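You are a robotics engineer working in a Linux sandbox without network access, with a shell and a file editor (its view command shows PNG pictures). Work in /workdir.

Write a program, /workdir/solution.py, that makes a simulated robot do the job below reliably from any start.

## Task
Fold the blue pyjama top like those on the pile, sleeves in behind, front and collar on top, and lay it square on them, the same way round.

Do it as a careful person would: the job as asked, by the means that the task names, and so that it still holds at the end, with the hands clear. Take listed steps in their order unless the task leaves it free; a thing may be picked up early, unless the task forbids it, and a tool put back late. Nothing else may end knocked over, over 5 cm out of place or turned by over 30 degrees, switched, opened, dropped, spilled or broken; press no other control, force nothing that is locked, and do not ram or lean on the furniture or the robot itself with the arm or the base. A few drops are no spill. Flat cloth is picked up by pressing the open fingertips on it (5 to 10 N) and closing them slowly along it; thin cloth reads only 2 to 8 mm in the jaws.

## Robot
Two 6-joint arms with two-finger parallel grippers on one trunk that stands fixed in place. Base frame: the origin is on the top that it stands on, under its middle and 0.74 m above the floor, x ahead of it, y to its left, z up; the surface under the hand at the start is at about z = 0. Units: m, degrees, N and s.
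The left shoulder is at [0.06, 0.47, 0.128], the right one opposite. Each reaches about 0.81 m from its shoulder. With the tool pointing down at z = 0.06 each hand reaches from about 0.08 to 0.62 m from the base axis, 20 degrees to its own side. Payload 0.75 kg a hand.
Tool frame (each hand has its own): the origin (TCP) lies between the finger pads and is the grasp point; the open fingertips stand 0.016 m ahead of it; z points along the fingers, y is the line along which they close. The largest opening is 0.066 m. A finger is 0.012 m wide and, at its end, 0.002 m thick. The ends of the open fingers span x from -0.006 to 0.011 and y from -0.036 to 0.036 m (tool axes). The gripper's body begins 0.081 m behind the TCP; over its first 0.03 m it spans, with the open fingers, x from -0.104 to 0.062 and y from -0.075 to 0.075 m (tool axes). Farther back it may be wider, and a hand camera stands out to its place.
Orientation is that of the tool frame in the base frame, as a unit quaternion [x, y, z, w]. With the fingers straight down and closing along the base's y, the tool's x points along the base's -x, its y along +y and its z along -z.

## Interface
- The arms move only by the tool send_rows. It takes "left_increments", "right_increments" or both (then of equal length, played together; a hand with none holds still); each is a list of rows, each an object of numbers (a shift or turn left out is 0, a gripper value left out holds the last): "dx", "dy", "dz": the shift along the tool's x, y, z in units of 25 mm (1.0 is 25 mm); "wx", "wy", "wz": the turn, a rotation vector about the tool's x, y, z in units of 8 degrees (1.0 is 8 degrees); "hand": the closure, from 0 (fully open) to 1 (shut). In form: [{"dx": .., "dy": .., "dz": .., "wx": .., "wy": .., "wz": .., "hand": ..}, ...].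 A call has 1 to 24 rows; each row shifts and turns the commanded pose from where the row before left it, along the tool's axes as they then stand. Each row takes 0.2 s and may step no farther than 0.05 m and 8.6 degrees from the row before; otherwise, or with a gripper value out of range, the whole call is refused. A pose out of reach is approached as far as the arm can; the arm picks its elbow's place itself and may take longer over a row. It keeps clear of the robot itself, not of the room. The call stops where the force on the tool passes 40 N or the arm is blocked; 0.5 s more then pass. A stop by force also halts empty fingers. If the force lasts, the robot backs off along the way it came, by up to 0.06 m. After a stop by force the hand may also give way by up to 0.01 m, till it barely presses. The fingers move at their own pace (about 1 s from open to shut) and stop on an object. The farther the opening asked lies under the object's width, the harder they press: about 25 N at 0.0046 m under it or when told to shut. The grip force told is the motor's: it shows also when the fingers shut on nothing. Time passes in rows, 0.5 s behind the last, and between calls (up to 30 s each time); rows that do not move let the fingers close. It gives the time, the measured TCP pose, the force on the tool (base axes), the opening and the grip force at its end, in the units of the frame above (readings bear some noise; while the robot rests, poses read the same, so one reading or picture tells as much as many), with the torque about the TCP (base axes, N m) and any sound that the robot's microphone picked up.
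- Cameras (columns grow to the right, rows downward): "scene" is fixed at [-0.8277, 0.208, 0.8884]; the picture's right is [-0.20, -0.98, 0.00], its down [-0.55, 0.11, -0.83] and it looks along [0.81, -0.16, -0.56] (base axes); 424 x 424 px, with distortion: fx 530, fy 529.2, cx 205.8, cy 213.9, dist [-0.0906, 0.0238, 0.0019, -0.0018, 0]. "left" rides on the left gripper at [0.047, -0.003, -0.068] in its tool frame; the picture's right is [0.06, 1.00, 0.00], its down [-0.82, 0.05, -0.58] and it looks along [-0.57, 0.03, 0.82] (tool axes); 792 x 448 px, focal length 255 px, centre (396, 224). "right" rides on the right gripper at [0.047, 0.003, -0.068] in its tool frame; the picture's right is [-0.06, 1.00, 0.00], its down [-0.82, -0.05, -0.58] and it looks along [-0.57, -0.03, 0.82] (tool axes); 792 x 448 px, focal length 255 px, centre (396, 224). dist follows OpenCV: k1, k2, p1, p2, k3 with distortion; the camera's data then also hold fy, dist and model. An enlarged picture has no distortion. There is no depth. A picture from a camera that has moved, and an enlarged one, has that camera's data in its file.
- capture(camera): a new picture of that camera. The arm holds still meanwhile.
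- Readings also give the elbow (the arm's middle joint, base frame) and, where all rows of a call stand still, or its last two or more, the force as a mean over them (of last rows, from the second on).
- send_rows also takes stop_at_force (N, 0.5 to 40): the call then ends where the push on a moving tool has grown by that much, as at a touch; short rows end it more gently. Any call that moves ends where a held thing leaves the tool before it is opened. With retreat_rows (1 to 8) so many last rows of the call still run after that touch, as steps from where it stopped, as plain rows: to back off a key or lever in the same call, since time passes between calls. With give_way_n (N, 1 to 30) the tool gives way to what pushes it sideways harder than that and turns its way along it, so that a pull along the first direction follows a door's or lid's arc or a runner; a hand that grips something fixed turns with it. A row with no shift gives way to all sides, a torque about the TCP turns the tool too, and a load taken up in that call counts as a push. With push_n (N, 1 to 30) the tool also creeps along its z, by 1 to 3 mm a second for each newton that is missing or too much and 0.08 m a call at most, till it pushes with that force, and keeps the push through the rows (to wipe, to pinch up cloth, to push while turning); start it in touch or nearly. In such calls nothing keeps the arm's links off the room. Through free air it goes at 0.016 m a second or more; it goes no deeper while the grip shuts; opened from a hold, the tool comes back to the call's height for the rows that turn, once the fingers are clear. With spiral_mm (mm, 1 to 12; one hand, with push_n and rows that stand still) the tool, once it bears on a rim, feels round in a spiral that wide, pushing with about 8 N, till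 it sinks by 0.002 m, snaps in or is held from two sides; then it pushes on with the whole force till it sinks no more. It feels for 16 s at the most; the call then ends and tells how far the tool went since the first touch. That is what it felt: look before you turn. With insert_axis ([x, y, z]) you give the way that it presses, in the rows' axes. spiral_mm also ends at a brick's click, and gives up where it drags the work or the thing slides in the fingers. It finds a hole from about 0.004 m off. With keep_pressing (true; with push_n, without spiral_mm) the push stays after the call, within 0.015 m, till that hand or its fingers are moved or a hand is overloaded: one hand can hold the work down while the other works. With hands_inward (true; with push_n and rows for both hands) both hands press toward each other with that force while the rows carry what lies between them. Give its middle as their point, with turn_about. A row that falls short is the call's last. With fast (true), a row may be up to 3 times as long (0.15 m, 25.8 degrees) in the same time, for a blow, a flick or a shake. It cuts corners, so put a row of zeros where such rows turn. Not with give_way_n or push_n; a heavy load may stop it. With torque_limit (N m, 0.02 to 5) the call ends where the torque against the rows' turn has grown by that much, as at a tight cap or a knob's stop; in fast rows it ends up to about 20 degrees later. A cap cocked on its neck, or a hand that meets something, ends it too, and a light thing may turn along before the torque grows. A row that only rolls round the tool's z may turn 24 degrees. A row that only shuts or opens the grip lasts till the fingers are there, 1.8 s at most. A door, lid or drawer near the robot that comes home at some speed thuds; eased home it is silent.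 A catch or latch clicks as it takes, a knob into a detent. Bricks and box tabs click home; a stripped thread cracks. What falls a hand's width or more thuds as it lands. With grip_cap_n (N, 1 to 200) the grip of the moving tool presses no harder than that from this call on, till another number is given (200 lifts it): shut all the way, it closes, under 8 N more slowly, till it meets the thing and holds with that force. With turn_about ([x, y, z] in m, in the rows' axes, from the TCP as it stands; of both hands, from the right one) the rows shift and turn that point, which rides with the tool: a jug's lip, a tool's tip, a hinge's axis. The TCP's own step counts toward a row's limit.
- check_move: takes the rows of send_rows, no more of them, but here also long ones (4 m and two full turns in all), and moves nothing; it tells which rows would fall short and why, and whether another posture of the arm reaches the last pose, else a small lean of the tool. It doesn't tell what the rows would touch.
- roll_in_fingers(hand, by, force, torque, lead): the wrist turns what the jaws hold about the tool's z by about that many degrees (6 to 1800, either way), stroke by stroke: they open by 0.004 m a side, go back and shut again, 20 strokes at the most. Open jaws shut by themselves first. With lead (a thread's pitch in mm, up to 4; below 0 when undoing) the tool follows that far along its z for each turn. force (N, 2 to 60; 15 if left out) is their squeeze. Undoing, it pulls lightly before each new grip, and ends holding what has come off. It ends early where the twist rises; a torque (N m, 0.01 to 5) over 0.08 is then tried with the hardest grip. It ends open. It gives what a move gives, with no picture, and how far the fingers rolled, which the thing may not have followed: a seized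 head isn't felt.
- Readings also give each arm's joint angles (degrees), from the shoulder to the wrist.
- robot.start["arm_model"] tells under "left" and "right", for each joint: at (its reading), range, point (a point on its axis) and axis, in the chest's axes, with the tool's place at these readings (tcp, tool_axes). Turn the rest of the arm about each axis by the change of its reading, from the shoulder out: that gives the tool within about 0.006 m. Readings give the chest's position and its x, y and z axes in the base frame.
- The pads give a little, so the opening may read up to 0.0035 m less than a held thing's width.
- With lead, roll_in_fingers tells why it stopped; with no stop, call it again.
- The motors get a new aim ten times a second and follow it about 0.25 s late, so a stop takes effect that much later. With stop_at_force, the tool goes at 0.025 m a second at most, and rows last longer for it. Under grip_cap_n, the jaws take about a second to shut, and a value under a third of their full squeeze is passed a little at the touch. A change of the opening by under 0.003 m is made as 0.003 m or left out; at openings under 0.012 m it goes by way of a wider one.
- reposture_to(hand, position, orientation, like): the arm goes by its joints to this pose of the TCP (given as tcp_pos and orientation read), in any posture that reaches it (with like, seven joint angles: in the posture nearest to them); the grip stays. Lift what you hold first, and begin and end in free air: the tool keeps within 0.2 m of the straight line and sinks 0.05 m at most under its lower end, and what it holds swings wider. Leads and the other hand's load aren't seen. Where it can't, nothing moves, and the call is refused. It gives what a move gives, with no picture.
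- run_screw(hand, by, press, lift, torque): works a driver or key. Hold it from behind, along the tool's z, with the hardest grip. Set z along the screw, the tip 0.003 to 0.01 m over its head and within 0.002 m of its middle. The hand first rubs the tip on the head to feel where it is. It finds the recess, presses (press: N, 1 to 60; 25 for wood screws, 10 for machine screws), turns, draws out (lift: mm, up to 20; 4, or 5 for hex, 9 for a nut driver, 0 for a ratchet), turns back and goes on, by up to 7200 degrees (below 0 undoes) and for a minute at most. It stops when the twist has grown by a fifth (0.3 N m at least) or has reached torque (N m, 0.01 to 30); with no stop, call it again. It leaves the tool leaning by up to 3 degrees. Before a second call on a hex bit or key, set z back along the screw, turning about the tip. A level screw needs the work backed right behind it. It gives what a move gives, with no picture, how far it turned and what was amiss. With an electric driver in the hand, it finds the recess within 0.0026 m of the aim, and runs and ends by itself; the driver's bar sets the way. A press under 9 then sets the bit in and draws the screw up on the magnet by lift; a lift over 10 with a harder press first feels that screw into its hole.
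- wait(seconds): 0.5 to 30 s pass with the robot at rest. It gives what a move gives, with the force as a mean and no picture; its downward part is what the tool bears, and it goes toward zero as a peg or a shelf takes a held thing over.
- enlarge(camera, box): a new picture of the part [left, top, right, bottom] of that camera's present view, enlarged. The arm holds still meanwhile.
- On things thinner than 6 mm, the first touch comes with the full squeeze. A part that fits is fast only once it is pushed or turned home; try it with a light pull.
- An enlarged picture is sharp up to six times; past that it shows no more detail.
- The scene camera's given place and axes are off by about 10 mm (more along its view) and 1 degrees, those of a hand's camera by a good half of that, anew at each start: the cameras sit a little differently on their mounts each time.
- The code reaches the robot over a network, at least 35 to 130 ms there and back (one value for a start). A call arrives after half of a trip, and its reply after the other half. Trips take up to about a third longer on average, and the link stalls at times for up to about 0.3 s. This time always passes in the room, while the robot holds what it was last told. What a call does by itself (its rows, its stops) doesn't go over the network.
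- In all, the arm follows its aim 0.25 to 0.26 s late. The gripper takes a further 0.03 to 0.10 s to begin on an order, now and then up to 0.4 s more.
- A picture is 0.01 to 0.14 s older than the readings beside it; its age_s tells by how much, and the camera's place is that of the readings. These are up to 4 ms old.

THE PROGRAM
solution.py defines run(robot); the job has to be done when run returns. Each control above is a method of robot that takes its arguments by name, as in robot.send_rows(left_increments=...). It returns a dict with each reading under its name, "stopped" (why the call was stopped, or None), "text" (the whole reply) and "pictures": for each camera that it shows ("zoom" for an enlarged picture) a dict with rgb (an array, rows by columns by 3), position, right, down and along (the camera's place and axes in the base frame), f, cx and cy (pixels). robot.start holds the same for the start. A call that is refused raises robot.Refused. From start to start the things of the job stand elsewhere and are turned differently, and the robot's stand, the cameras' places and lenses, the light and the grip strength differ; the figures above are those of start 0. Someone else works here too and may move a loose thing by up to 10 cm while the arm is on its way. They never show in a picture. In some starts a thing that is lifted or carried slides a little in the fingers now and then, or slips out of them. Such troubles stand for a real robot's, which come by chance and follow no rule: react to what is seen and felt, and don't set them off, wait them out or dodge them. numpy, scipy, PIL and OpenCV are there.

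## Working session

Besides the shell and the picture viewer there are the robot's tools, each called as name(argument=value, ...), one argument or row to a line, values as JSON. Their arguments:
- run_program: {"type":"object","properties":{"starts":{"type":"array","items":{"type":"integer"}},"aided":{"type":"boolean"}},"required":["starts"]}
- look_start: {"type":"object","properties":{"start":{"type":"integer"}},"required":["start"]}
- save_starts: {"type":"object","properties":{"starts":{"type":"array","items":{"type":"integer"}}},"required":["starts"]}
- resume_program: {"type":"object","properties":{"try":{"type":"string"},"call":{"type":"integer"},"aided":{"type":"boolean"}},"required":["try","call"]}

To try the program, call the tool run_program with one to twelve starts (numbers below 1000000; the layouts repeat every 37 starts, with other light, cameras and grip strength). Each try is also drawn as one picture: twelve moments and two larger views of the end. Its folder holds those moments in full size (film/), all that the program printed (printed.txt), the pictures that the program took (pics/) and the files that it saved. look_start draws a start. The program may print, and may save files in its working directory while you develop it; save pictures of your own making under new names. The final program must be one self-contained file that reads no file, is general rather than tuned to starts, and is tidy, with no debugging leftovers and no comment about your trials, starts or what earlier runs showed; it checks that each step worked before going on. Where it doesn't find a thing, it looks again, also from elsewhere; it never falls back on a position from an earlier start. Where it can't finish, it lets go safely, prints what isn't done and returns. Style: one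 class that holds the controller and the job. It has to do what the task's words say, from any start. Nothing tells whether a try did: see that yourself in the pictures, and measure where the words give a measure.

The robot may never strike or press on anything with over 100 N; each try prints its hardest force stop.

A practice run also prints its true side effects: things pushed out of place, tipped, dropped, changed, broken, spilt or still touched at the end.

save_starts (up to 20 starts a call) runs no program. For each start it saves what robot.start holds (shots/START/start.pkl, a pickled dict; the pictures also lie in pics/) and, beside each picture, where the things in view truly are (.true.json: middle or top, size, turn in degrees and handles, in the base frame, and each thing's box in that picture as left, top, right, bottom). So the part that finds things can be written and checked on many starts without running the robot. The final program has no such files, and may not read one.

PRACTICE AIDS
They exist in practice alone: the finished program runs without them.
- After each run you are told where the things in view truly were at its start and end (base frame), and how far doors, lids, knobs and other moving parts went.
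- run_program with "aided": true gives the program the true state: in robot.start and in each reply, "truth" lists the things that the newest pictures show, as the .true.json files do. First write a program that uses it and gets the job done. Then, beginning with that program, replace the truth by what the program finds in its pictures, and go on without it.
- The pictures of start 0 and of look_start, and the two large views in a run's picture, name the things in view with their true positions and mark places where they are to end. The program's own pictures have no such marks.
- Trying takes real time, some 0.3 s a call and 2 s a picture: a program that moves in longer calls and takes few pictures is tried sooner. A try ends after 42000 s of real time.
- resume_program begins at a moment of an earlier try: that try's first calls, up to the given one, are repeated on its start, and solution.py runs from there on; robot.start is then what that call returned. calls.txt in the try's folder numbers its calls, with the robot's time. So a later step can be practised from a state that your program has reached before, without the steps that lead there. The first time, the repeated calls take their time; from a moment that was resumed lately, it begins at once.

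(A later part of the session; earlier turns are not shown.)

View /workdir/v/m0.png

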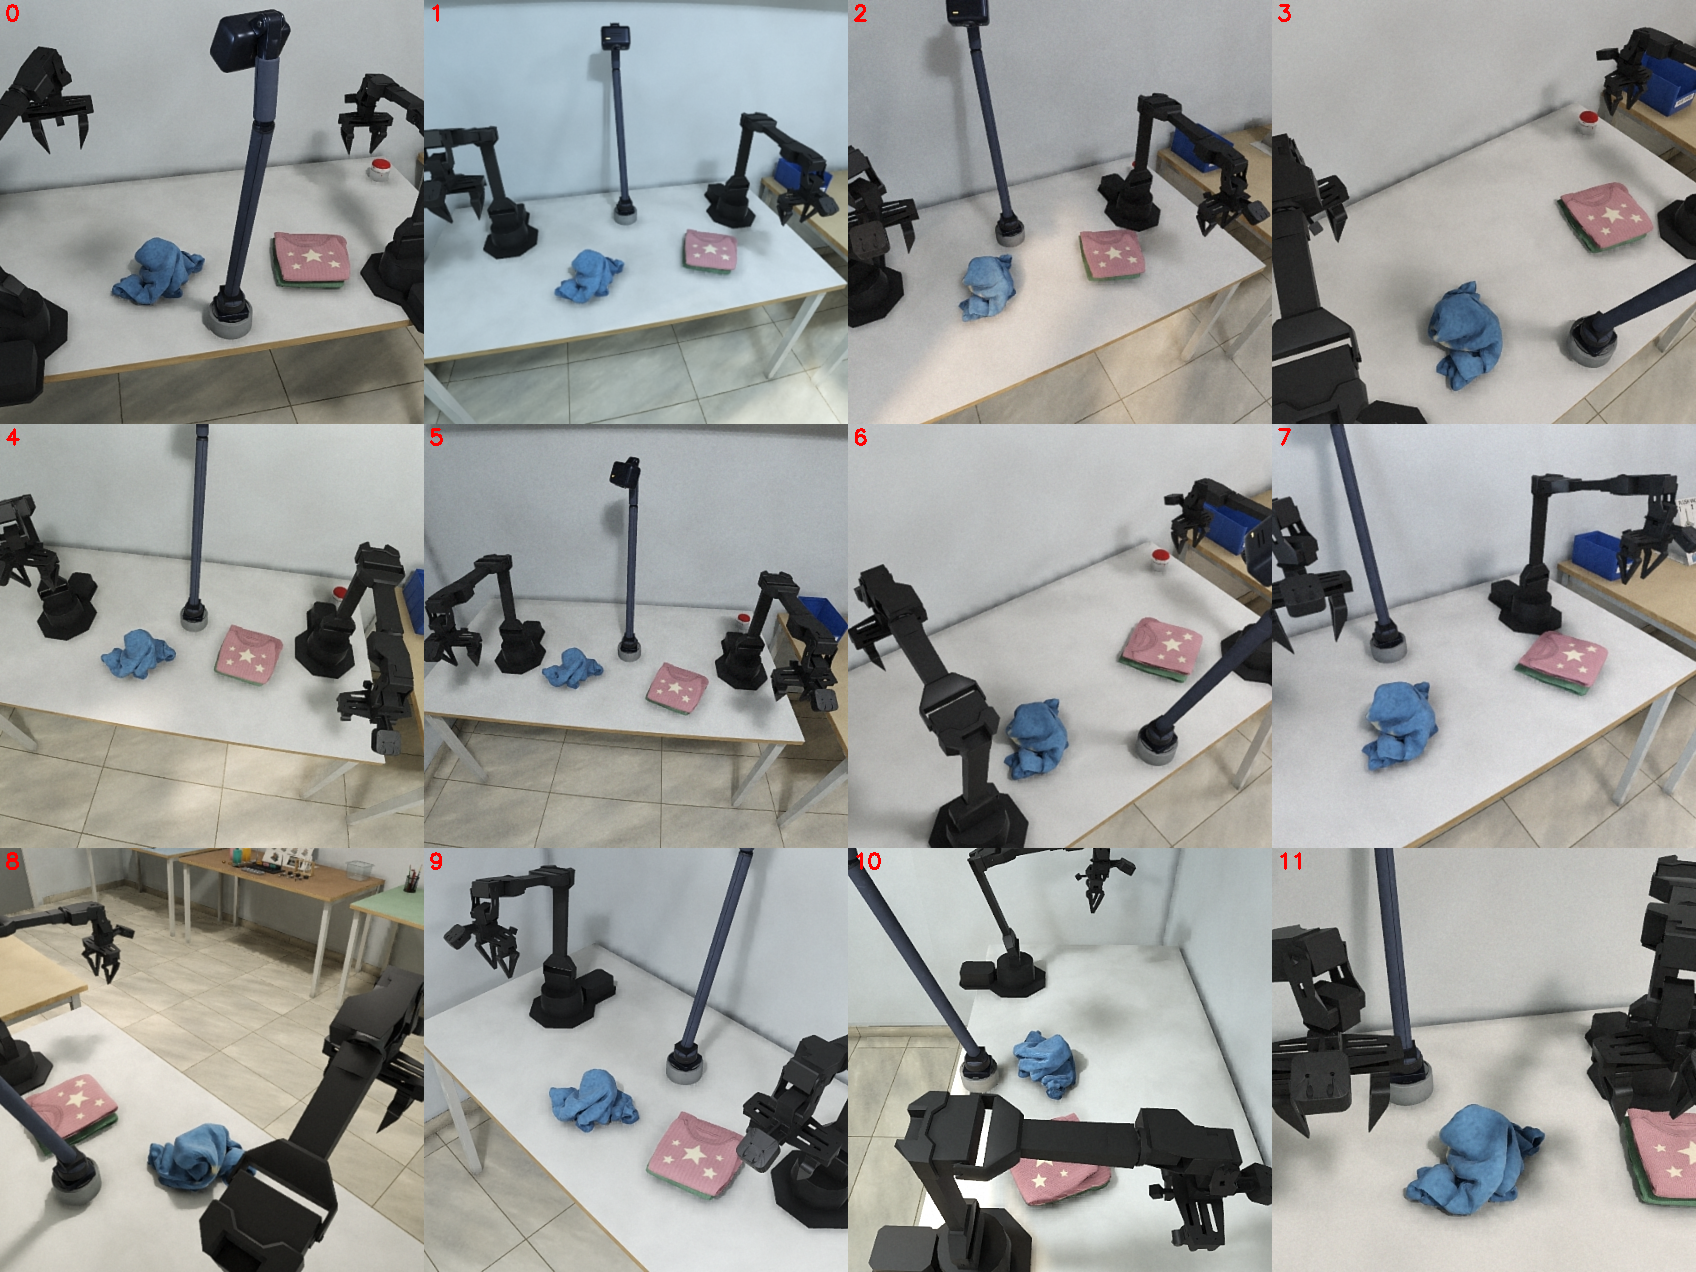

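View /workdir/v/m1.png

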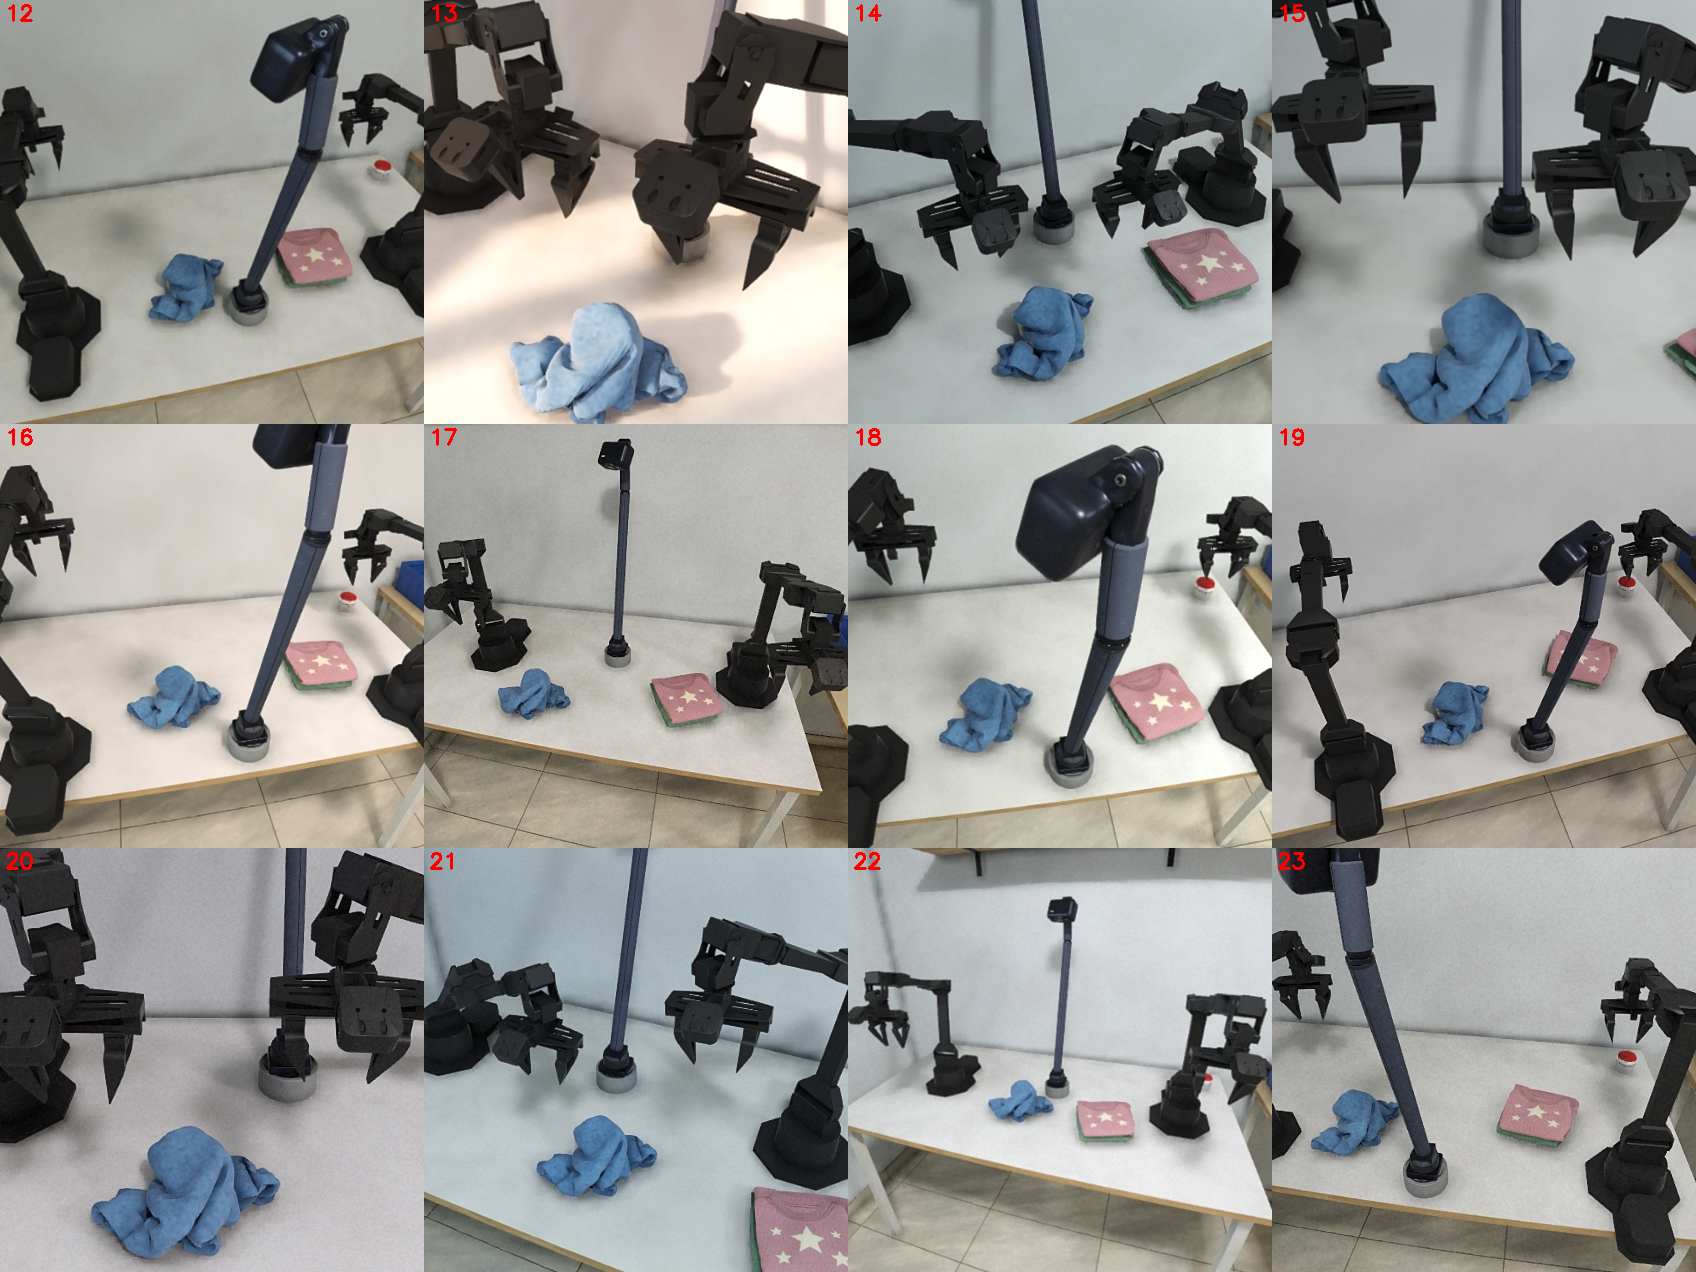

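View /workdir/v/m2.png

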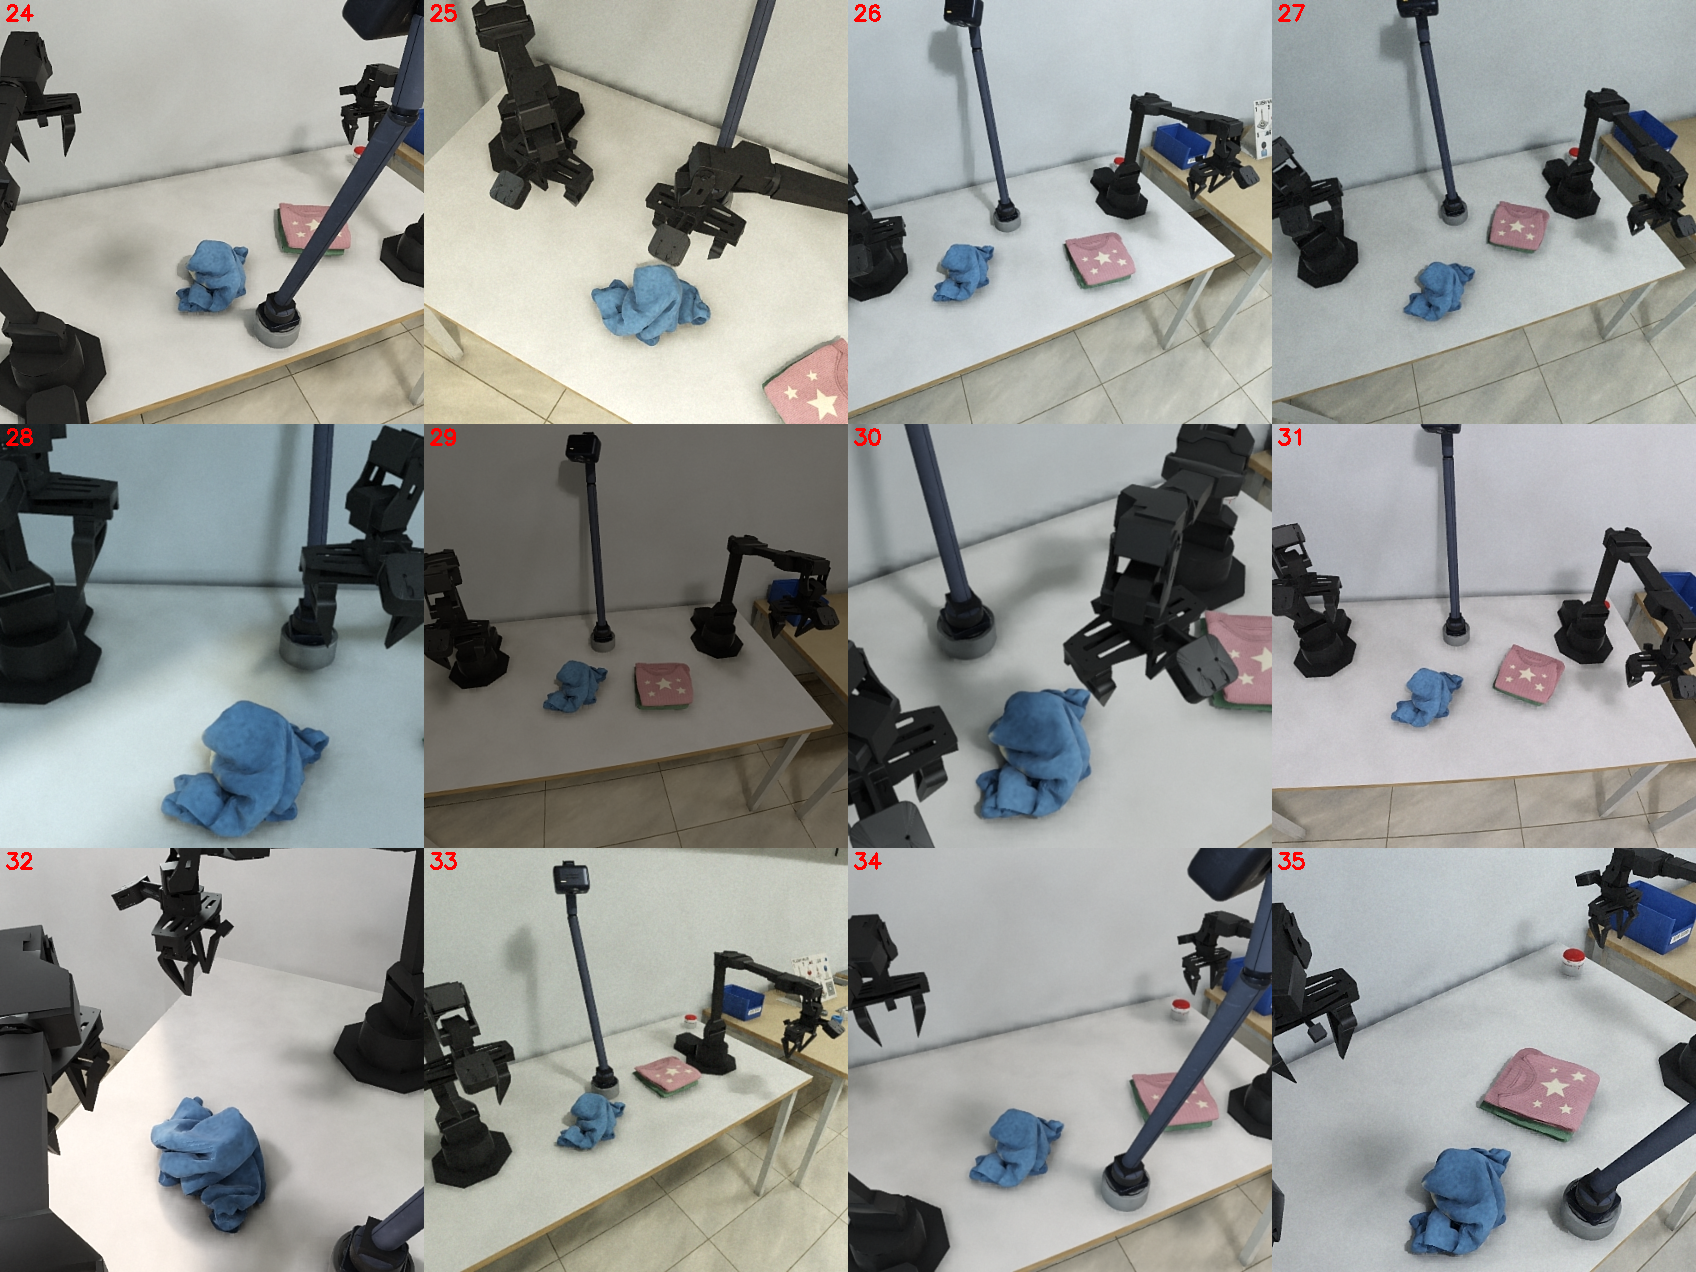

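```bash
cd /workdir && python3 -c "
import cv2,numpy as np,json,pickle
np.set_printoptions(precision=3,suppress=True,linewidth=200)
for s in range(37):
    t=json.load(open(f'shots/{s}/pics/000_scene.true.json'))
    b=t['things'][0]
    p=[x for x in t['things'] if 'pink' in x['name']][0]
    oc=np.array(b['own_corners'])[:,:2]; c=np.array(b['centre'][:2])
    d=oc[1]-oc[0]; a=np.arctan2(d[1],d[0]); R=np.array([[np.cos(a),np.sin(a)],[-np.sin(a),np.cos(a)]])
    st=pickle.load(open(f'shots/{s}/start.pkl','rb'))
    print(s,round(np.degrees(a)),p['yaw'],((np.vstack([oc,[b['neck'][:2]]])-c)@R.T).ravel(),b['top_z'],'cam',st['pictures']['scene']['position'],st['pictures']['scene']['f'],st['pictures']['left']['f'])
"
```

```text
0 -86 -100.0 [-0.091  0.03   0.119  0.03   0.014 -0.009  0.001 -0.023  0.037  0.067] 0.102 cam [-0.828  0.208  0.888] 530.0 255.3
1 97 69.0 [-0.091  0.03   0.119  0.03   0.015 -0.01   0.001 -0.023  0.036  0.067] 0.102 cam [ 0.991 -0.171  0.733] 282.1 255.3
2 119 74.0 [-0.091  0.03   0.119  0.03   0.014 -0.01   0.001 -0.023  0.036  0.067] 0.102 cam [ 0.797 -0.193  0.786] 319.4 255.3
3 -54 -103.0 [-0.091  0.03   0.12   0.03   0.015 -0.01   0.002 -0.023  0.038  0.067] 0.102 cam [-0.188  0.438  0.882] 433.4 255.3
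4 91 82.0 [-0.091  0.03   0.119  0.03   0.015 -0.009  0.001 -0.023  0.037  0.067] 0.102 cam [0.734 0.137 0.911] 320.5 255.3
5 85 72.0 [-0.091  0.03   0.119  0.03   0.015 -0.009  0.001 -0.023  0.036  0.067] 0.102 cam [0.89  0.077 0.847] 280.5 255.3
6 -71 -58.0 [-0.091  0.03   0.118  0.03   0.014 -0.009  0.    -0.023  0.036  0.067] 0.102 cam [-0.455  0.664  1.108] 530.0 255.3
7 116 118.0 [-0.09   0.029  0.12   0.029  0.015 -0.011  0.002 -0.024  0.037  0.067] 0.102 cam [ 0.828 -0.23   0.632] 357.9 255.3
8 114 87.0 [-0.091  0.03   0.12   0.03   0.015 -0.01   0.001 -0.024  0.037  0.066] 0.102 cam [-0.19  -0.603  0.779] 428.5 255.3
9 102 111.0 [-0.091  0.03   0.119  0.03   0.014 -0.009  0.001 -0.024  0.036  0.067] 0.102 cam [0.839 0.712 1.007] 530.0 255.3
10 -90 -61.0 [-0.091  0.03   0.119  0.03   0.015 -0.009  0.001 -0.023  0.036  0.067] 0.103 cam [ 0.21  -0.733  0.824] 405.0 255.3
11 96 77.0 [-0.091  0.03   0.119  0.03   0.014 -0.01   0.001 -0.023  0.036  0.067] 0.102 cam [ 0.771 -0.001  0.603] 489.5 255.3
12 -71 -92.0 [-0.091  0.03   0.119  0.03   0.014 -0.01   0.001 -0.023  0.036  0.067] 0.102 cam [-0.532  0.211  0.829] 384.5 255.3
13 93 111.0 [-0.091  0.03   0.119  0.03   0.014 -0.01   0.001 -0.023  0.037  0.067] 0.103 cam [0.644 0.272 0.613] 530.0 255.3
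14 99 89.0 [-0.091  0.03   0.118  0.03   0.015 -0.01   0.001 -0.024  0.036  0.067] 0.102 cam [ 0.911 -0.39   0.847] 530.0 255.3
15 80 122.0 [-0.091  0.03   0.12   0.03   0.015 -0.011  0.001 -0.024  0.037  0.066] 0.102 cam [ 0.752 -0.089  0.528] 530.0 255.3
16 -102 -92.0 [-0.09   0.03   0.119  0.03   0.015 -0.009  0.002 -0.023  0.037  0.067] 0.102 cam [-0.536  0.208  0.717] 374.4 255.3
17 78 117.0 [-0.09   0.029  0.119  0.029  0.015 -0.01   0.001 -0.024  0.037  0.066] 0.102 cam [0.901 0.226 0.745] 307.3 255.3
18 -77 -75.0 [-0.091  0.03   0.118  0.03   0.014 -0.009  0.001 -0.024  0.037  0.067] 0.102 cam [-0.398  0.074  0.822] 387.1 255.3
19 -70 -124.0 [-0.091  0.03   0.118  0.03   0.015 -0.01   0.001 -0.024  0.036  0.067] 0.102 cam [-0.704  0.312  1.077] 488.2 255.3
20 91 113.0 [-0.091  0.03   0.118  0.03   0.015 -0.009  0.001 -0.023  0.036  0.066] 0.102 cam [ 0.747 -0.092  0.551] 530.0 255.3
21 109 107.0 [-0.091  0.03   0.119  0.03   0.014 -0.009  0.    -0.023  0.036  0.067] 0.102 cam [0.928 0.444 0.834] 530.0 255.3
22 87 109.0 [-0.091  0.03   0.119  0.03   0.015 -0.009  0.001 -0.023  0.037  0.067] 0.102 cam [0.976 0.284 0.657] 293.7 255.3
23 -57 -99.0 [-0.091  0.029  0.119  0.029  0.015 -0.011  0.001 -0.024  0.037  0.066] 0.102 cam [-0.545 -0.185  0.694] 378.8 255.3
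24 -73 -111.0 [-0.091  0.03   0.118  0.03   0.014 -0.01   0.001 -0.023  0.036  0.066] 0.102 cam [-0.472  0.339  0.758] 410.9 255.3
25 94 59.0 [-0.091  0.03   0.119  0.03   0.014 -0.009  0.001 -0.023  0.037  0.067] 0.102 cam [0.719 0.195 1.019] 530.0 255.3
26 109 85.0 [-0.091  0.03   0.118  0.03   0.014 -0.009  0.    -0.023  0.037  0.067] 0.102 cam [ 0.841 -0.2    0.794] 309.5 255.3
27 95 60.0 [-0.091  0.03   0.119  0.03   0.014 -0.009  0.001 -0.023  0.037  0.067] 0.102 cam [ 0.759 -0.123  0.865] 304.8 255.3
28 108 125.0 [-0.091  0.03   0.118  0.03   0.014 -0.01   0.001 -0.023  0.037  0.067] 0.102 cam [ 0.756 -0.128  0.563] 521.4 255.3
29 107 84.0 [-0.091  0.03   0.118  0.03   0.014 -0.01   0.001 -0.023  0.036  0.066] 0.102 cam [ 0.924 -0.072  0.752] 292.4 255.3
30 102 59.0 [-0.091  0.03   0.119  0.03   0.014 -0.009  0.001 -0.024  0.036  0.067] 0.102 cam [ 0.602 -0.196  0.702] 530.0 255.3
31 109 64.0 [-0.091  0.03   0.118  0.03   0.014 -0.009  0.    -0.023  0.036  0.067] 0.102 cam [0.816 0.013 0.832] 306.8 255.3
32 113 94.0 [-0.092  0.03   0.118  0.03   0.014 -0.01   0.001 -0.023  0.036  0.066] 0.102 cam [0.028 0.374 0.653] 530.0 255.3
33 85 92.0 [-0.091  0.03   0.119  0.03   0.015 -0.009  0.001 -0.023  0.036  0.066] 0.103 cam [ 0.83  -0.442  0.682] 323.8 255.3
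34 -89 -104.0 [-0.091  0.03   0.119  0.03   0.015 -0.009  0.001 -0.023  0.037  0.067] 0.102 cam [-0.424  0.333  0.733] 417.1 255.3
35 -91 -64.0 [-0.091  0.03   0.118  0.03   0.014 -0.01   0.001 -0.023  0.037  0.067] 0.103 cam [-0.212  0.422  0.784] 485.8 255.3
36 80 93.0 [-0.091  0.03   0.12   0.03   0.015 -0.011  0.001 -0.024  0.037  0.066] 0.102 cam [ 0.766 -0.123  0.922] 286.0 255.3
```

```bash
cd /workdir && cat > tools/devlib.py <<'EOF'
import time, json, pickle
import numpy as np, cv2
from scipy.spatial.transform import Rotation as Rot, Slerp
np.set_printoptions(precision=4, suppress=True, linewidth=200)
SIDES=("left","right")
def tool(yaw=0., pitch=0., roll=0.):
    """down-pointing tool; yaw about z, pitch leans the fingers toward the yaw direction"""
    return Rot.from_euler("z",yaw,degrees=True)*Rot.from_euler("y",-pitch,degrees=True)*Rot.from_quat([0,1,0,0])*Rot.from_euler("z",-roll,degrees=True)
class Dev:
    def __init__(s, robot):
        s.r=robot; s.last=robot.start; s.n=0
        s.cmd={h:s.pose(h) for h in SIDES}
        s.t0=time.time()
    def pose(s,h):
        return np.array(s.last[h+"_tcp_pos"],float), Rot.from_quat(s.last[h+"_orientation"])
    def show(s,tag):
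        L=s.last
        print(f"[{tag}] t={L.get('t')} wall={time.time()-s.t0:.0f} stopped={L.get('stopped')}")
        for h in SIDES:
            p,R=s.pose(h)
            print("   ",h,p,"err",(p-s.cmd[h][0])*1000,np.degrees((R*s.cmd[h][1].inv()).as_rotvec()).round(1),"F",L[h+"_force"],"gap",L[h+"_finger_gap"],L[h+"_grip_force"],"q",L[h+"_joint angles"])
        for t in L.get("truth",[]) or []:
            if 'blue' in t['name']: print("    truth",t)
    def move(s, left=None, right=None, step=0.04, grip=None, hold=0, **kw):
        goals={h:g for h,g in zip(SIDES,(left,right)) if g is not None}
        n=1
        for h,(p,R) in goals.items():
            p0,R0=s.cmd[h]
            if R is None: R=R0
            if p is None: p=p0
            goals[h]=(np.array(p,float),R)
            n=max(n,int(np.ceil(np.linalg.norm(goals[h][0]-p0)/step)),int(np.ceil(np.degrees((R0.inv()*R).magnitude())/(24 if kw.get('fast') else 8))))
        path={}
        for h,(p,R) in goals.items():
            p0,R0=s.cmd[h]; sl=Slerp([0,1],Rot.concatenate([R0,R]))
            path[h]=[(p0+(p-p0)*k/n, sl(k/n)) for k in range(1,n+1)]+[(p,R)]*hold
        return s.play(path,grip,**kw)
    def play(s,path,grip=None,**kw):
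        rows={}
        for h,ps in path.items():
            p0,R0=s.cmd[h]; rows[h]=[]
            for k,(p,R) in enumerate(ps):
                d=R0.inv().apply(p-p0)/0.025; w=np.degrees((R0.inv()*R).as_rotvec())/8
                row=dict(zip(("dx","dy","dz","wx","wy","wz"),map(float,(*d,*w))))
                if grip is not None:
                    g=grip[h] if isinstance(grip,dict) else grip
                    row["hand"]=float(g[k] if np.ndim(g) else g)
                rows[h].append(row); p0,R0=p,R
            s.cmd[h]=(p0,R0)
        n=len(next(iter(rows.values())))
        for i in range(0,n,24):
            s.last=s.r.send_rows(**{h+"_increments":r[i:i+24] for h,r in rows.items()},**kw)
            if s.last["stopped"]:
                print("STOP",s.last["stopped"]); break
        return s.last
    def snap(s,cam,tag=None,box=None):
        r=s.r.capture(camera=cam) if box is None else s.r.enlarge(camera=cam,box=[int(b) for b in box])
        s.cap=r
        return r["pictures"][cam if box is None else "zoom"]
EOF
cat > tools/e1.py <<'EOF'
def run(robot):
    d=Dev(robot); d.show("start")
    r=d.move(left=([0.2,0.2,0.3],tool(-60,-20))); print(r["text"]); print(r.keys(), r["pictures"].keys()); d.show("a")
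    d.move(left=(None,None)); d.show("zero")
    d.move(left=(None,None)); d.show("zero")
    p=d.snap("left"); print(d.cap["text"]); print(d.cap.keys()); d.show("snap")
    d.move(left=([0.2,0.2,0.2],tool(-60,-30)),right=([0.16,-0.28,0.2],tool(60,-30))); d.show("b")
    d.snap("left"); d.snap("right"); d.snap("right",box=[246,0,546,200]); print({k:v for k,v in d.cap["pictures"]["zoom"].items() if k!='rgb'},d.cap["pictures"]["zoom"]["rgb"].shape)
    d.snap("scene",box=[100,220,220,320]); print({k:v for k,v in d.cap["pictures"]["zoom"].items() if k!='rgb'},d.cap["pictures"]["zoom"]["rgb"].shape)
    d.show("pics")
    d.move(left=([0.19,0.15,0.14],tool(-60,0)),right=([0.35,-0.35,0.25],tool(20,0))); d.show("over")
    d.move(left=([0.19,0.15,0.03],None),step=0.02); d.show("down")
    d.move(left=(None,None),grip=1); d.show("shut")
    d.move(left=([0.3,0.1,0.45],tool(-55,40))); d.show("up")
    d.snap("scene"); d.show("x")
    d.move(left=([0.3,0.1,0.6],tool(-55,80))); d.show("up")
    d.snap("scene"); d.snap("left"); d.show("x")
EOF
cat tools/devlib.py tools/e1.py > solution.py
```

```text
(no output)
```

run_program(
  starts=[0],
  aided=true,
)

```text
start 0: the program ran to its end; ended at 17 s after 17 calls; force stops 0; side effects: pyjama is still touched; picture: runs/004_start0/film.png
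truly, at the start (base frame, m): blue pyjama top middle [0.176, 0.142, 0.028], its own corners (two of the hem, then the upper outer ends) [[0.2, 0.235, 0.004], [0.214, 0.025, 0.002], [0.168, 0.127, 0.001], [0.153, 0.139, 0.001]], the middle of its top edge [0.245, 0.11, 0.002], 16% lying open; dial middle [0.548, -0.64, 0.048], turned to 0.0 degrees (shut 0.0, open 355.0); kitchen timer middle [0.548, -0.64, 0.017], turned -105.0 degrees; folded pink pyjama top middle [0.159, -0.26, 0.039], turned -100.0 degrees; folded green pyjama top middle [0.171, -0.25, 0.013], turned -103.0 degrees
truly, at the end (base frame, m): blue pyjama top middle [0.304, 0.063, 0.469], its own corners (two of the hem, then the upper outer ends) [[0.245, 0.027, 0.173], [0.352, 0.07, 0.34], [0.289, 0.01, 0.544], [0.302, 0.1, 0.361]], the middle of its top edge [0.332, 0.074, 0.414], 8% lying open; folded pink pyjama top middle [0.159, -0.26, 0.039], turned -100.0 degrees; folded green pyjama top middle [0.171, -0.25, 0.013], turned -103.0 degrees; dial middle [0.548, -0.64, 0.048], turned to 0.0 degrees (shut 0.0, open 355.0); kitchen timer middle [0.548, -0.64, 0.017], turned -105.0 degrees
truly, parts that move: dial turns from 0 (shut) to 355 (open) degrees: 0 at the start, 0 to 0 on the way, 0 at the end
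  2.1] [-0.4 -0.4  0.4] F [-4.0, -1.8, -1.8] gap 0.0659 0.1 q [23.0, -8.8, 0.0, 95.3, -0.5, 93.3, 2.5]
    truth {'name': 'blue pyjama top', 'centre': [0.303, 0.073, 0.312], 'corners': [[0.232, 0.019, 0.017], [0.336, 0.016, 0.309], [0.393, 0.075, 0.174], [0.278, 0.176, 0.264]], 'top_z': 0.483, 'own_corners': [[0.237, 0.013, 0.02], [0.383, 0.084, 0.175], [0.314, 0.035, 0.365], [0.29, 0.109, 0.222]], 'lies_open': 0.1, 'neck': [0.329, 0.131, 0.265]}
[x] t=15.0 wall=89 stopped=None
    left [0.2984 0.102  0.4462] err [-1.6  2.  -3.8] [0.6 0.1 0.1] F [-2.8, 5.3, -8.5] gap 0.0084 24.7 q [58.0, 1.6, 0.0, 52.9, -2.0, 86.2, 2.2]
    right [ 0.3488 -0.3495  0.2521] err [-1.2  0.5  2.1] [-0.4 -0.4  0.4] F [-4.0, -1.8, -1.8] gap 0.0659 0.1 q [23.0, -8.8, 0.0, 95.3, -0.5, 93.3, 2.5]
    truth {'name': 'blue pyjama top', 'centre': [0.303, 0.073, 0.312], 'corners': [[0.232, 0.019, 0.017], [0.336, 0.016, 0.309], [0.393, 0.075, 0.174], [0.278, 0.176, 0.264]], 'top_z': 0.483, 'own_corners': [[0.237, 0.013, 0.02], [0.383, 0.084, 0.175], [0.314, 0.035, 0.365], [0.29, 0.109, 0.222]], 'lies_open': 0.1, 'neck': [0.329, 0.131, 0.265]}
[up] t=16.8 wall=106 stopped=None
    left [0.3029 0.0916 0.5883] err [  2.9  -8.4 -11.7] [ 1.6  0.8 -0.2] F [4.3, -5.2, 8.3] gap 0.0084 24.5 q [58.9, -6.0, 0.0, 55.1, -4.6, 52.8, 3.2]
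    right [ 0.3493 -0.3495  0.2523] err [-0.7  0.5  2.3] [-0.4 -0.4  0.4] F [-3.7, -0.8, -2.1] gap 0.0659 0.1 q [23.0, -8.8, 0.0, 95.3, -0.5, 93.4, 2.5]
    truth {'name': 'blue pyjama top', 'centre': [0.302, 0.064, 0.468], 'corners': [[0.236, 0.032, 0.466], [0.335, -0.016, 0.488], [0.364, 0.057, 0.336], [0.29, 0.137, 0.428]], 'top_z': 0.644, 'own_corners': [[0.262, 0.027, 0.171], [0.35, 0.065, 0.339], [0.288, 0.01, 0.543], [0.299, 0.099, 0.361]], 'lies_open': 0.08, 'neck': [0.331, 0.07, 0.413]}
[x] t=16.8 wall=108 stopped=None
    left [0.3029 0.0916 0.5883] err [  2.9  -8.4 -11.7] [ 1.6  0.8 -0.2] F [4.3, -5.2, 8.3] gap 0.0084 24.5 q [58.9, -6.0, 0.0, 55.1, -4.6, 52.8, 3.2]
    right [ 0.3493 -0.3495  0.2523] err [-0.7  0.5  2.3] [-0.4 -0.4  0.4] F [-3.7, -0.8, -2.1] gap 0.0659 0.1 q [23.0, -8.8, 0.0, 95.3, -0.5, 93.4, 2.5]
    truth {'name': 'blue pyjama top', 'centre': [0.302, 0.064, 0.468], 'corners': [[0.236, 0.032, 0.466], [0.335, -0.016, 0.488], [0.364, 0.057, 0.336], [0.29, 0.137, 0.428]], 'top_z': 0.644, 'own_corners': [[0.262, 0.027, 0.171], [0.35, 0.065, 0.339], [0.288, 0.01, 0.543], [0.299, 0.099, 0.361]], 'lies_open': 0.08, 'neck': [0.331, 0.07, 0.413]}
```

```bash
cd /workdir; ls -R runs/004_start0 | head -80; cut -c1-260 runs/004_start0/printed.txt | grep -v "^    truth"; cat runs/004_start0/calls.txt | cut -c1-200
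```

```text
runs/004_start0:
calls.txt
film
film.png
pics
printed.txt
solution.py

runs/004_start0/film:
00_0s.png
01_0s.png
02_6s.png
03_6s.png
04_12s.png
05_12s.png
06_15s.png
07_15s.png
08_17s.png
09_17s.png
10_17s.png
11_17s.png

runs/004_start0/pics:
000_left.json
000_left.png
000_right.json
000_right.png
000_scene.json
000_scene.png
004_left.json
004_left.png
007_left.json
007_left.png
008_right.json
008_right.png
009_zoom.json
009_zoom.png
010_zoom.json
010_zoom.png
016_scene.json
016_scene.png
018_scene.json
018_scene.png
019_left.json
019_left.png
[start] t=0.0 wall=0 stopped=None
    left [0.2557 0.3318 0.3653] err [0. 0. 0.] [0. 0. 0.] F [-0.1, 0.6, -0.5] gap 0.0659 0.1 q [35.3, -16.5, 0.0, 80.4, 0.0, 116.6, 35.2]
    right [ 0.3959 -0.4701  0.2051] err [0. 0. 0.] [0. 0. 0.] F [0.3, 0.3, -0.7] gap 0.0659 0.0 q [0.1, -3.9, 0.0, 99.1, -0.1, 85.4, -0.2]
t: 2.2
left_tcp_pos: [0.199, 0.2015, 0.3007]
left_orientation: [0.489, 0.855, 0.086, -0.148]
left_force: [-2.6, 5.7, -5.1]
left_moment: [-0.19, -0.08, 0.0]
left_finger_gap: 0.0659
left_grip_force: 0.1
left_joint angles: [62.2, 3.3, 0.0, 74.3, 0.8, 122.1, 2.9]
left_elbow: [0.0961, 0.402, 0.424]
right_tcp_pos: [0.3959, -0.4704, 0.2051]
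right_orientation: [-0.002, 1.0, -0.002, -0.004]
right_force: [-0.2, -0.9, -0.1]
right_moment: [0.01, 0.03, 0.0]
right_finger_gap: 0.0659
right_grip_force: 0.1
right_joint angles: [0.1, -3.9, 0.0, 99.1, -0.2, 85.4, -0.1]
right_elbow: [0.0991, -0.4701, 0.431]
left joints allow a turn about the tool's z of: [170.0, -170.0]
chest position: [0.0001, 0.0001, 0.1279]
chest axes: [[1.0, 0.0, 0.0], [0.0, 1.0, 0.0], [0.0, 0.0, 1.0]]
dict_keys(['stopped', 'text', 't', 'left_tcp_pos', 'left_orientation', 'left_force', 'left_moment', 'left_finger_gap', 'left_grip_force', 'left_joint angles', 'left_elbow', 'right_tcp_pos', 'right_orientation', 'right_force', 'right_moment', 'right_finger_gap'
[a] t=2.2 wall=1 stopped=None
    left [0.199  0.2015 0.3007] err [-1.   1.5  0.7] [-0.2 -0.3  0.4] F [-2.6, 5.7, -5.1] gap 0.0659 0.1 q [62.2, 3.3, 0.0, 74.3, 0.8, 122.1, 2.9]
    right [ 0.3959 -0.4704  0.2051] err [ 0.  -0.3  0. ] [-0.1 -0.   0. ] F [-0.2, -0.9, -0.1] gap 0.0659 0.1 q [0.1, -3.9, 0.0, 99.1, -0.2, 85.4, -0.1]
[zero] t=2.9 wall=2 stopped=None
    left [0.199  0.201  0.3007] err [-1.   1.   0.7] [-0.1 -0.3  0.2] F [-3.4, 5.7, -5.0] gap 0.0659 0.1 q [62.2, 3.4, 0.0, 74.2, 0.8, 122.2, 2.8]
    right [ 0.396  -0.4704  0.205 ] err [ 0.1 -0.3 -0.1] [-0.1 -0.   0. ] F [-1.1, -1.0, 0.5] gap 0.0659 0.2 q [0.1, -3.9, 0.0, 99.1, -0.2, 85.4, -0.1]
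[zero] t=3.7 wall=2 stopped=None
    left [0.199  0.2009 0.3007] err [-1.   0.9  0.7] [-0.1 -0.3  0.2] F [-2.3, 6.0, -4.6] gap 0.0659 0.1 q [62.2, 3.4, 0.0, 74.1, 0.8, 122.2, 2.8]
    right [ 0.396  -0.4704  0.205 ] err [ 0.1 -0.3 -0.1] [-0.1 -0.   0. ] F [-0.5, 0.1, -0.1] gap 0.0659 0.2 q [0.1, -3.9, 0.0, 99.1, -0.2, 85.4, -0.1]
taken
dict_keys(['stopped', 'text', 'taken', 'truth', 'pictures'])
[snap] t=3.7 wall=3 stopped=None
    left [0.199  0.2009 0.3007] err [-1.   0.9  0.7] [-0.1 -0.3  0.2] F [-2.3, 6.0, -4.6] gap 0.0659 0.1 q [62.2, 3.4, 0.0, 74.1, 0.8, 122.2, 2.8]
    right [ 0.396  -0.4704  0.205 ] err [ 0.1 -0.3 -0.1] [-0.1 -0.   0. ] F [-0.5, 0.1, -0.1] gap 0.0659 0.2 q [0.1, -3.9, 0.0, 99.1, -0.2, 85.4, -0.1]
[b] t=6.1 wall=4 stopped=None
    left [0.1997 0.1991 0.2035] err [-0.3 -0.9  3.5] [-0.4 -0.5  0.2] F [1.7, -0.2, 3.1] gap 0.0659 0.1 q [62.1, 8.9, 0.0, 88.4, 0.9, 112.2, 2.5]
    right [ 0.1623 -0.2833  0.1993] err [ 2.3 -3.3 -0.7] [-0.3 -0.8 -0.5] F [-3.4, -5.5, -2.7] gap 0.0659 0.0 q [61.2, -7.7, 0.0, 109.4, 0.1, 108.3, 1.9]
{'position': array([ 0.1548, -0.2868,  0.2821]), 'right': array([-0.835 ,  0.5484, -0.0449]), 'down': array([0.5434, 0.8347, 0.0896]), 'along': array([ 0.0866,  0.0503, -0.995 ]), 'f': 572.0, 'cx': 396.0, 'cy': 501.8, 'age_s': 0.102} (448, 792, 3)
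{'position': array([-0.8277,  0.208 ,  0.8884]), 'right': array([-0.1964, -0.9805,  0.    ]), 'down': array([-0.5452,  0.1092, -0.8311]), 'along': array([ 0.8149, -0.1632, -0.5561]), 'f': 1863.0, 'cx': 373.6, 'cy': 13.4, 'age_s': 0.12} (424, 424, 3)
[pics] t=6.1 wall=5 stopped=None
    left [0.1997 0.1991 0.2035] err [-0.3 -0.9  3.5] [-0.4 -0.5  0.2] F [1.7, -0.2, 3.1] gap 0.0659 0.1 q [62.1, 8.9, 0.0, 88.4, 0.9, 112.2, 2.5]
    right [ 0.1623 -0.2833  0.1993] err [ 2.3 -3.3 -0.7] [-0.3 -0.8 -0.5] F [-3.4, -5.5, -2.7] gap 0.0659 0.0 q [61.2, -7.7, 0.0, 109.4, 0.1, 108.3, 1.9]
[over] t=8.3 wall=6 stopped=None
    left [0.1912 0.1498 0.1345] err [ 1.2 -0.2 -5.5] [1.5 0.3 0.1] F [2.9, -6.8, 1.4] gap 0.0659 0.1 q [67.9, 1.3, 0.0, 106.7, -0.3, 73.6, 8.0]
    right [ 0.346  -0.3494  0.2506] err [-4.   0.6  0.6] [-0.6  0.   0.8] F [-4.8, -2.3, -2.8] gap 0.0659 0.1 q [23.3, -9.1, 0.0, 95.9, -0.6, 93.4, 2.4]
[down] t=10.1 wall=17 stopped=None
    left [0.1919 0.1473 0.038 ] err [ 1.9 -2.7  8. ] [-0.7 -0.7  0.1] F [0.1, -0.7, 8.3] gap 0.0659 0.1 q [68.0, 8.7, 0.0, 117.7, -0.4, 52.8, 8.3]
    right [ 0.3474 -0.3495  0.2513] err [-2.6  0.5  1.3] [-0.4 -0.3  0.6] F [-4.7, -0.9, -2.4] gap 0.0659 0.1 q [23.1, -9.0, 0.0, 95.6, -0.5, 93.3, 2.4]
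[shut] t=12.2 wall=53 stopped=None
    left [0.1918 0.1479 0.0351] err [ 1.8 -2.1  5.1] [-0.7 -0.7  0.1] F [2.3, -0.6, 5.5] gap 0.0089 25.0 q [67.9, 8.9, 0.0, 118.0, -0.4, 52.2, 8.2]
    right [ 0.3484 -0.3495  0.2516] err [-1.6  0.5  1.6] [-0.4 -0.3  0.5] F [-4.6, -1.4, -2.8] gap 0.0659 0.0 q [23.0, -8.9, 0.0, 95.5, -0.5, 93.3, 2.4]
[up] t=15.0 wall=88 stopped=None
    left [0.2984 0.102  0.4462] err [-1.6  2.  -3.8] [0.6 0.1 0.1] F [-2.8, 5.3, -8.5] gap 0.0084 24.7 q [58.0, 1.6, 0.0, 52.9, -2.0, 86.2, 2.2]
    right [ 0.3488 -0.3495  0.2521] err [-1.2  0.5  2.1] [-0.4 -0.4  0.4] F [-4.0, -1.8, -1.8] gap 0.0659 0.1 q [23.0, -8.8, 0.0, 95.3, -0.5, 93.3, 2.5]
[x] t=15.0 wall=89 stopped=None
    left [0.2984 0.102  0.4462] err [-1.6  2.  -3.8] [0.6 0.1 0.1] F [-2.8, 5.3, -8.5] gap 0.0084 24.7 q [58.0, 1.6, 0.0, 52.9, -2.0, 86.2, 2.2]
    right [ 0.3488 -0.3495  0.2521] err [-1.2  0.5  2.1] [-0.4 -0.4  0.4] F [-4.0, -1.8, -1.8] gap 0.0659 0.1 q [23.0, -8.8, 0.0, 95.3, -0.5, 93.3, 2.5]
[up] t=16.8 wall=106 stopped=None
    left [0.3029 0.0916 0.5883] err [  2.9  -8.4 -11.7] [ 1.6  0.8 -0.2] F [4.3, -5.2, 8.3] gap 0.0084 24.5 q [58.9, -6.0, 0.0, 55.1, -4.6, 52.8, 3.2]
    right [ 0.3493 -0.3495  0.2523] err [-0.7  0.5  2.3] [-0.4 -0.4  0.4] F [-3.7, -0.8, -2.1] gap 0.0659 0.1 q [23.0, -8.8, 0.0, 95.3, -0.5, 93.4, 2.5]
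[x] t=16.8 wall=108 stopped=None
    left [0.3029 0.0916 0.5883] err [  2.9  -8.4 -11.7] [ 1.6  0.8 -0.2] F [4.3, -5.2, 8.3] gap 0.0084 24.5 q [58.9, -6.0, 0.0, 55.1, -4.6, 52.8, 3.2]
    right [ 0.3493 -0.3495  0.2523] err [-0.7  0.5  2.3] [-0.4 -0.4  0.4] F [-3.7, -0.8, -2.1] gap 0.0659 0.1 q [23.0, -8.8, 0.0, 95.3, -0.5, 93.4, 2.5]
1 2.2 s send_rows
2 2.9 s send_rows
3 3.7 s send_rows
4 3.7 s capture
5 6.1 s send_rows
6 6.2 s capture
7 6.2 s capture
8 6.3 s enlarge
9 6.4 s enlarge
10 8.3 s send_rows
11 10.1 s send_rows
12 12.2 s send_rows
13 15.0 s send_rows
14 15.1 s capture
15 16.8 s send_rows
16 16.9 s capture
17 16.9 s capture
```

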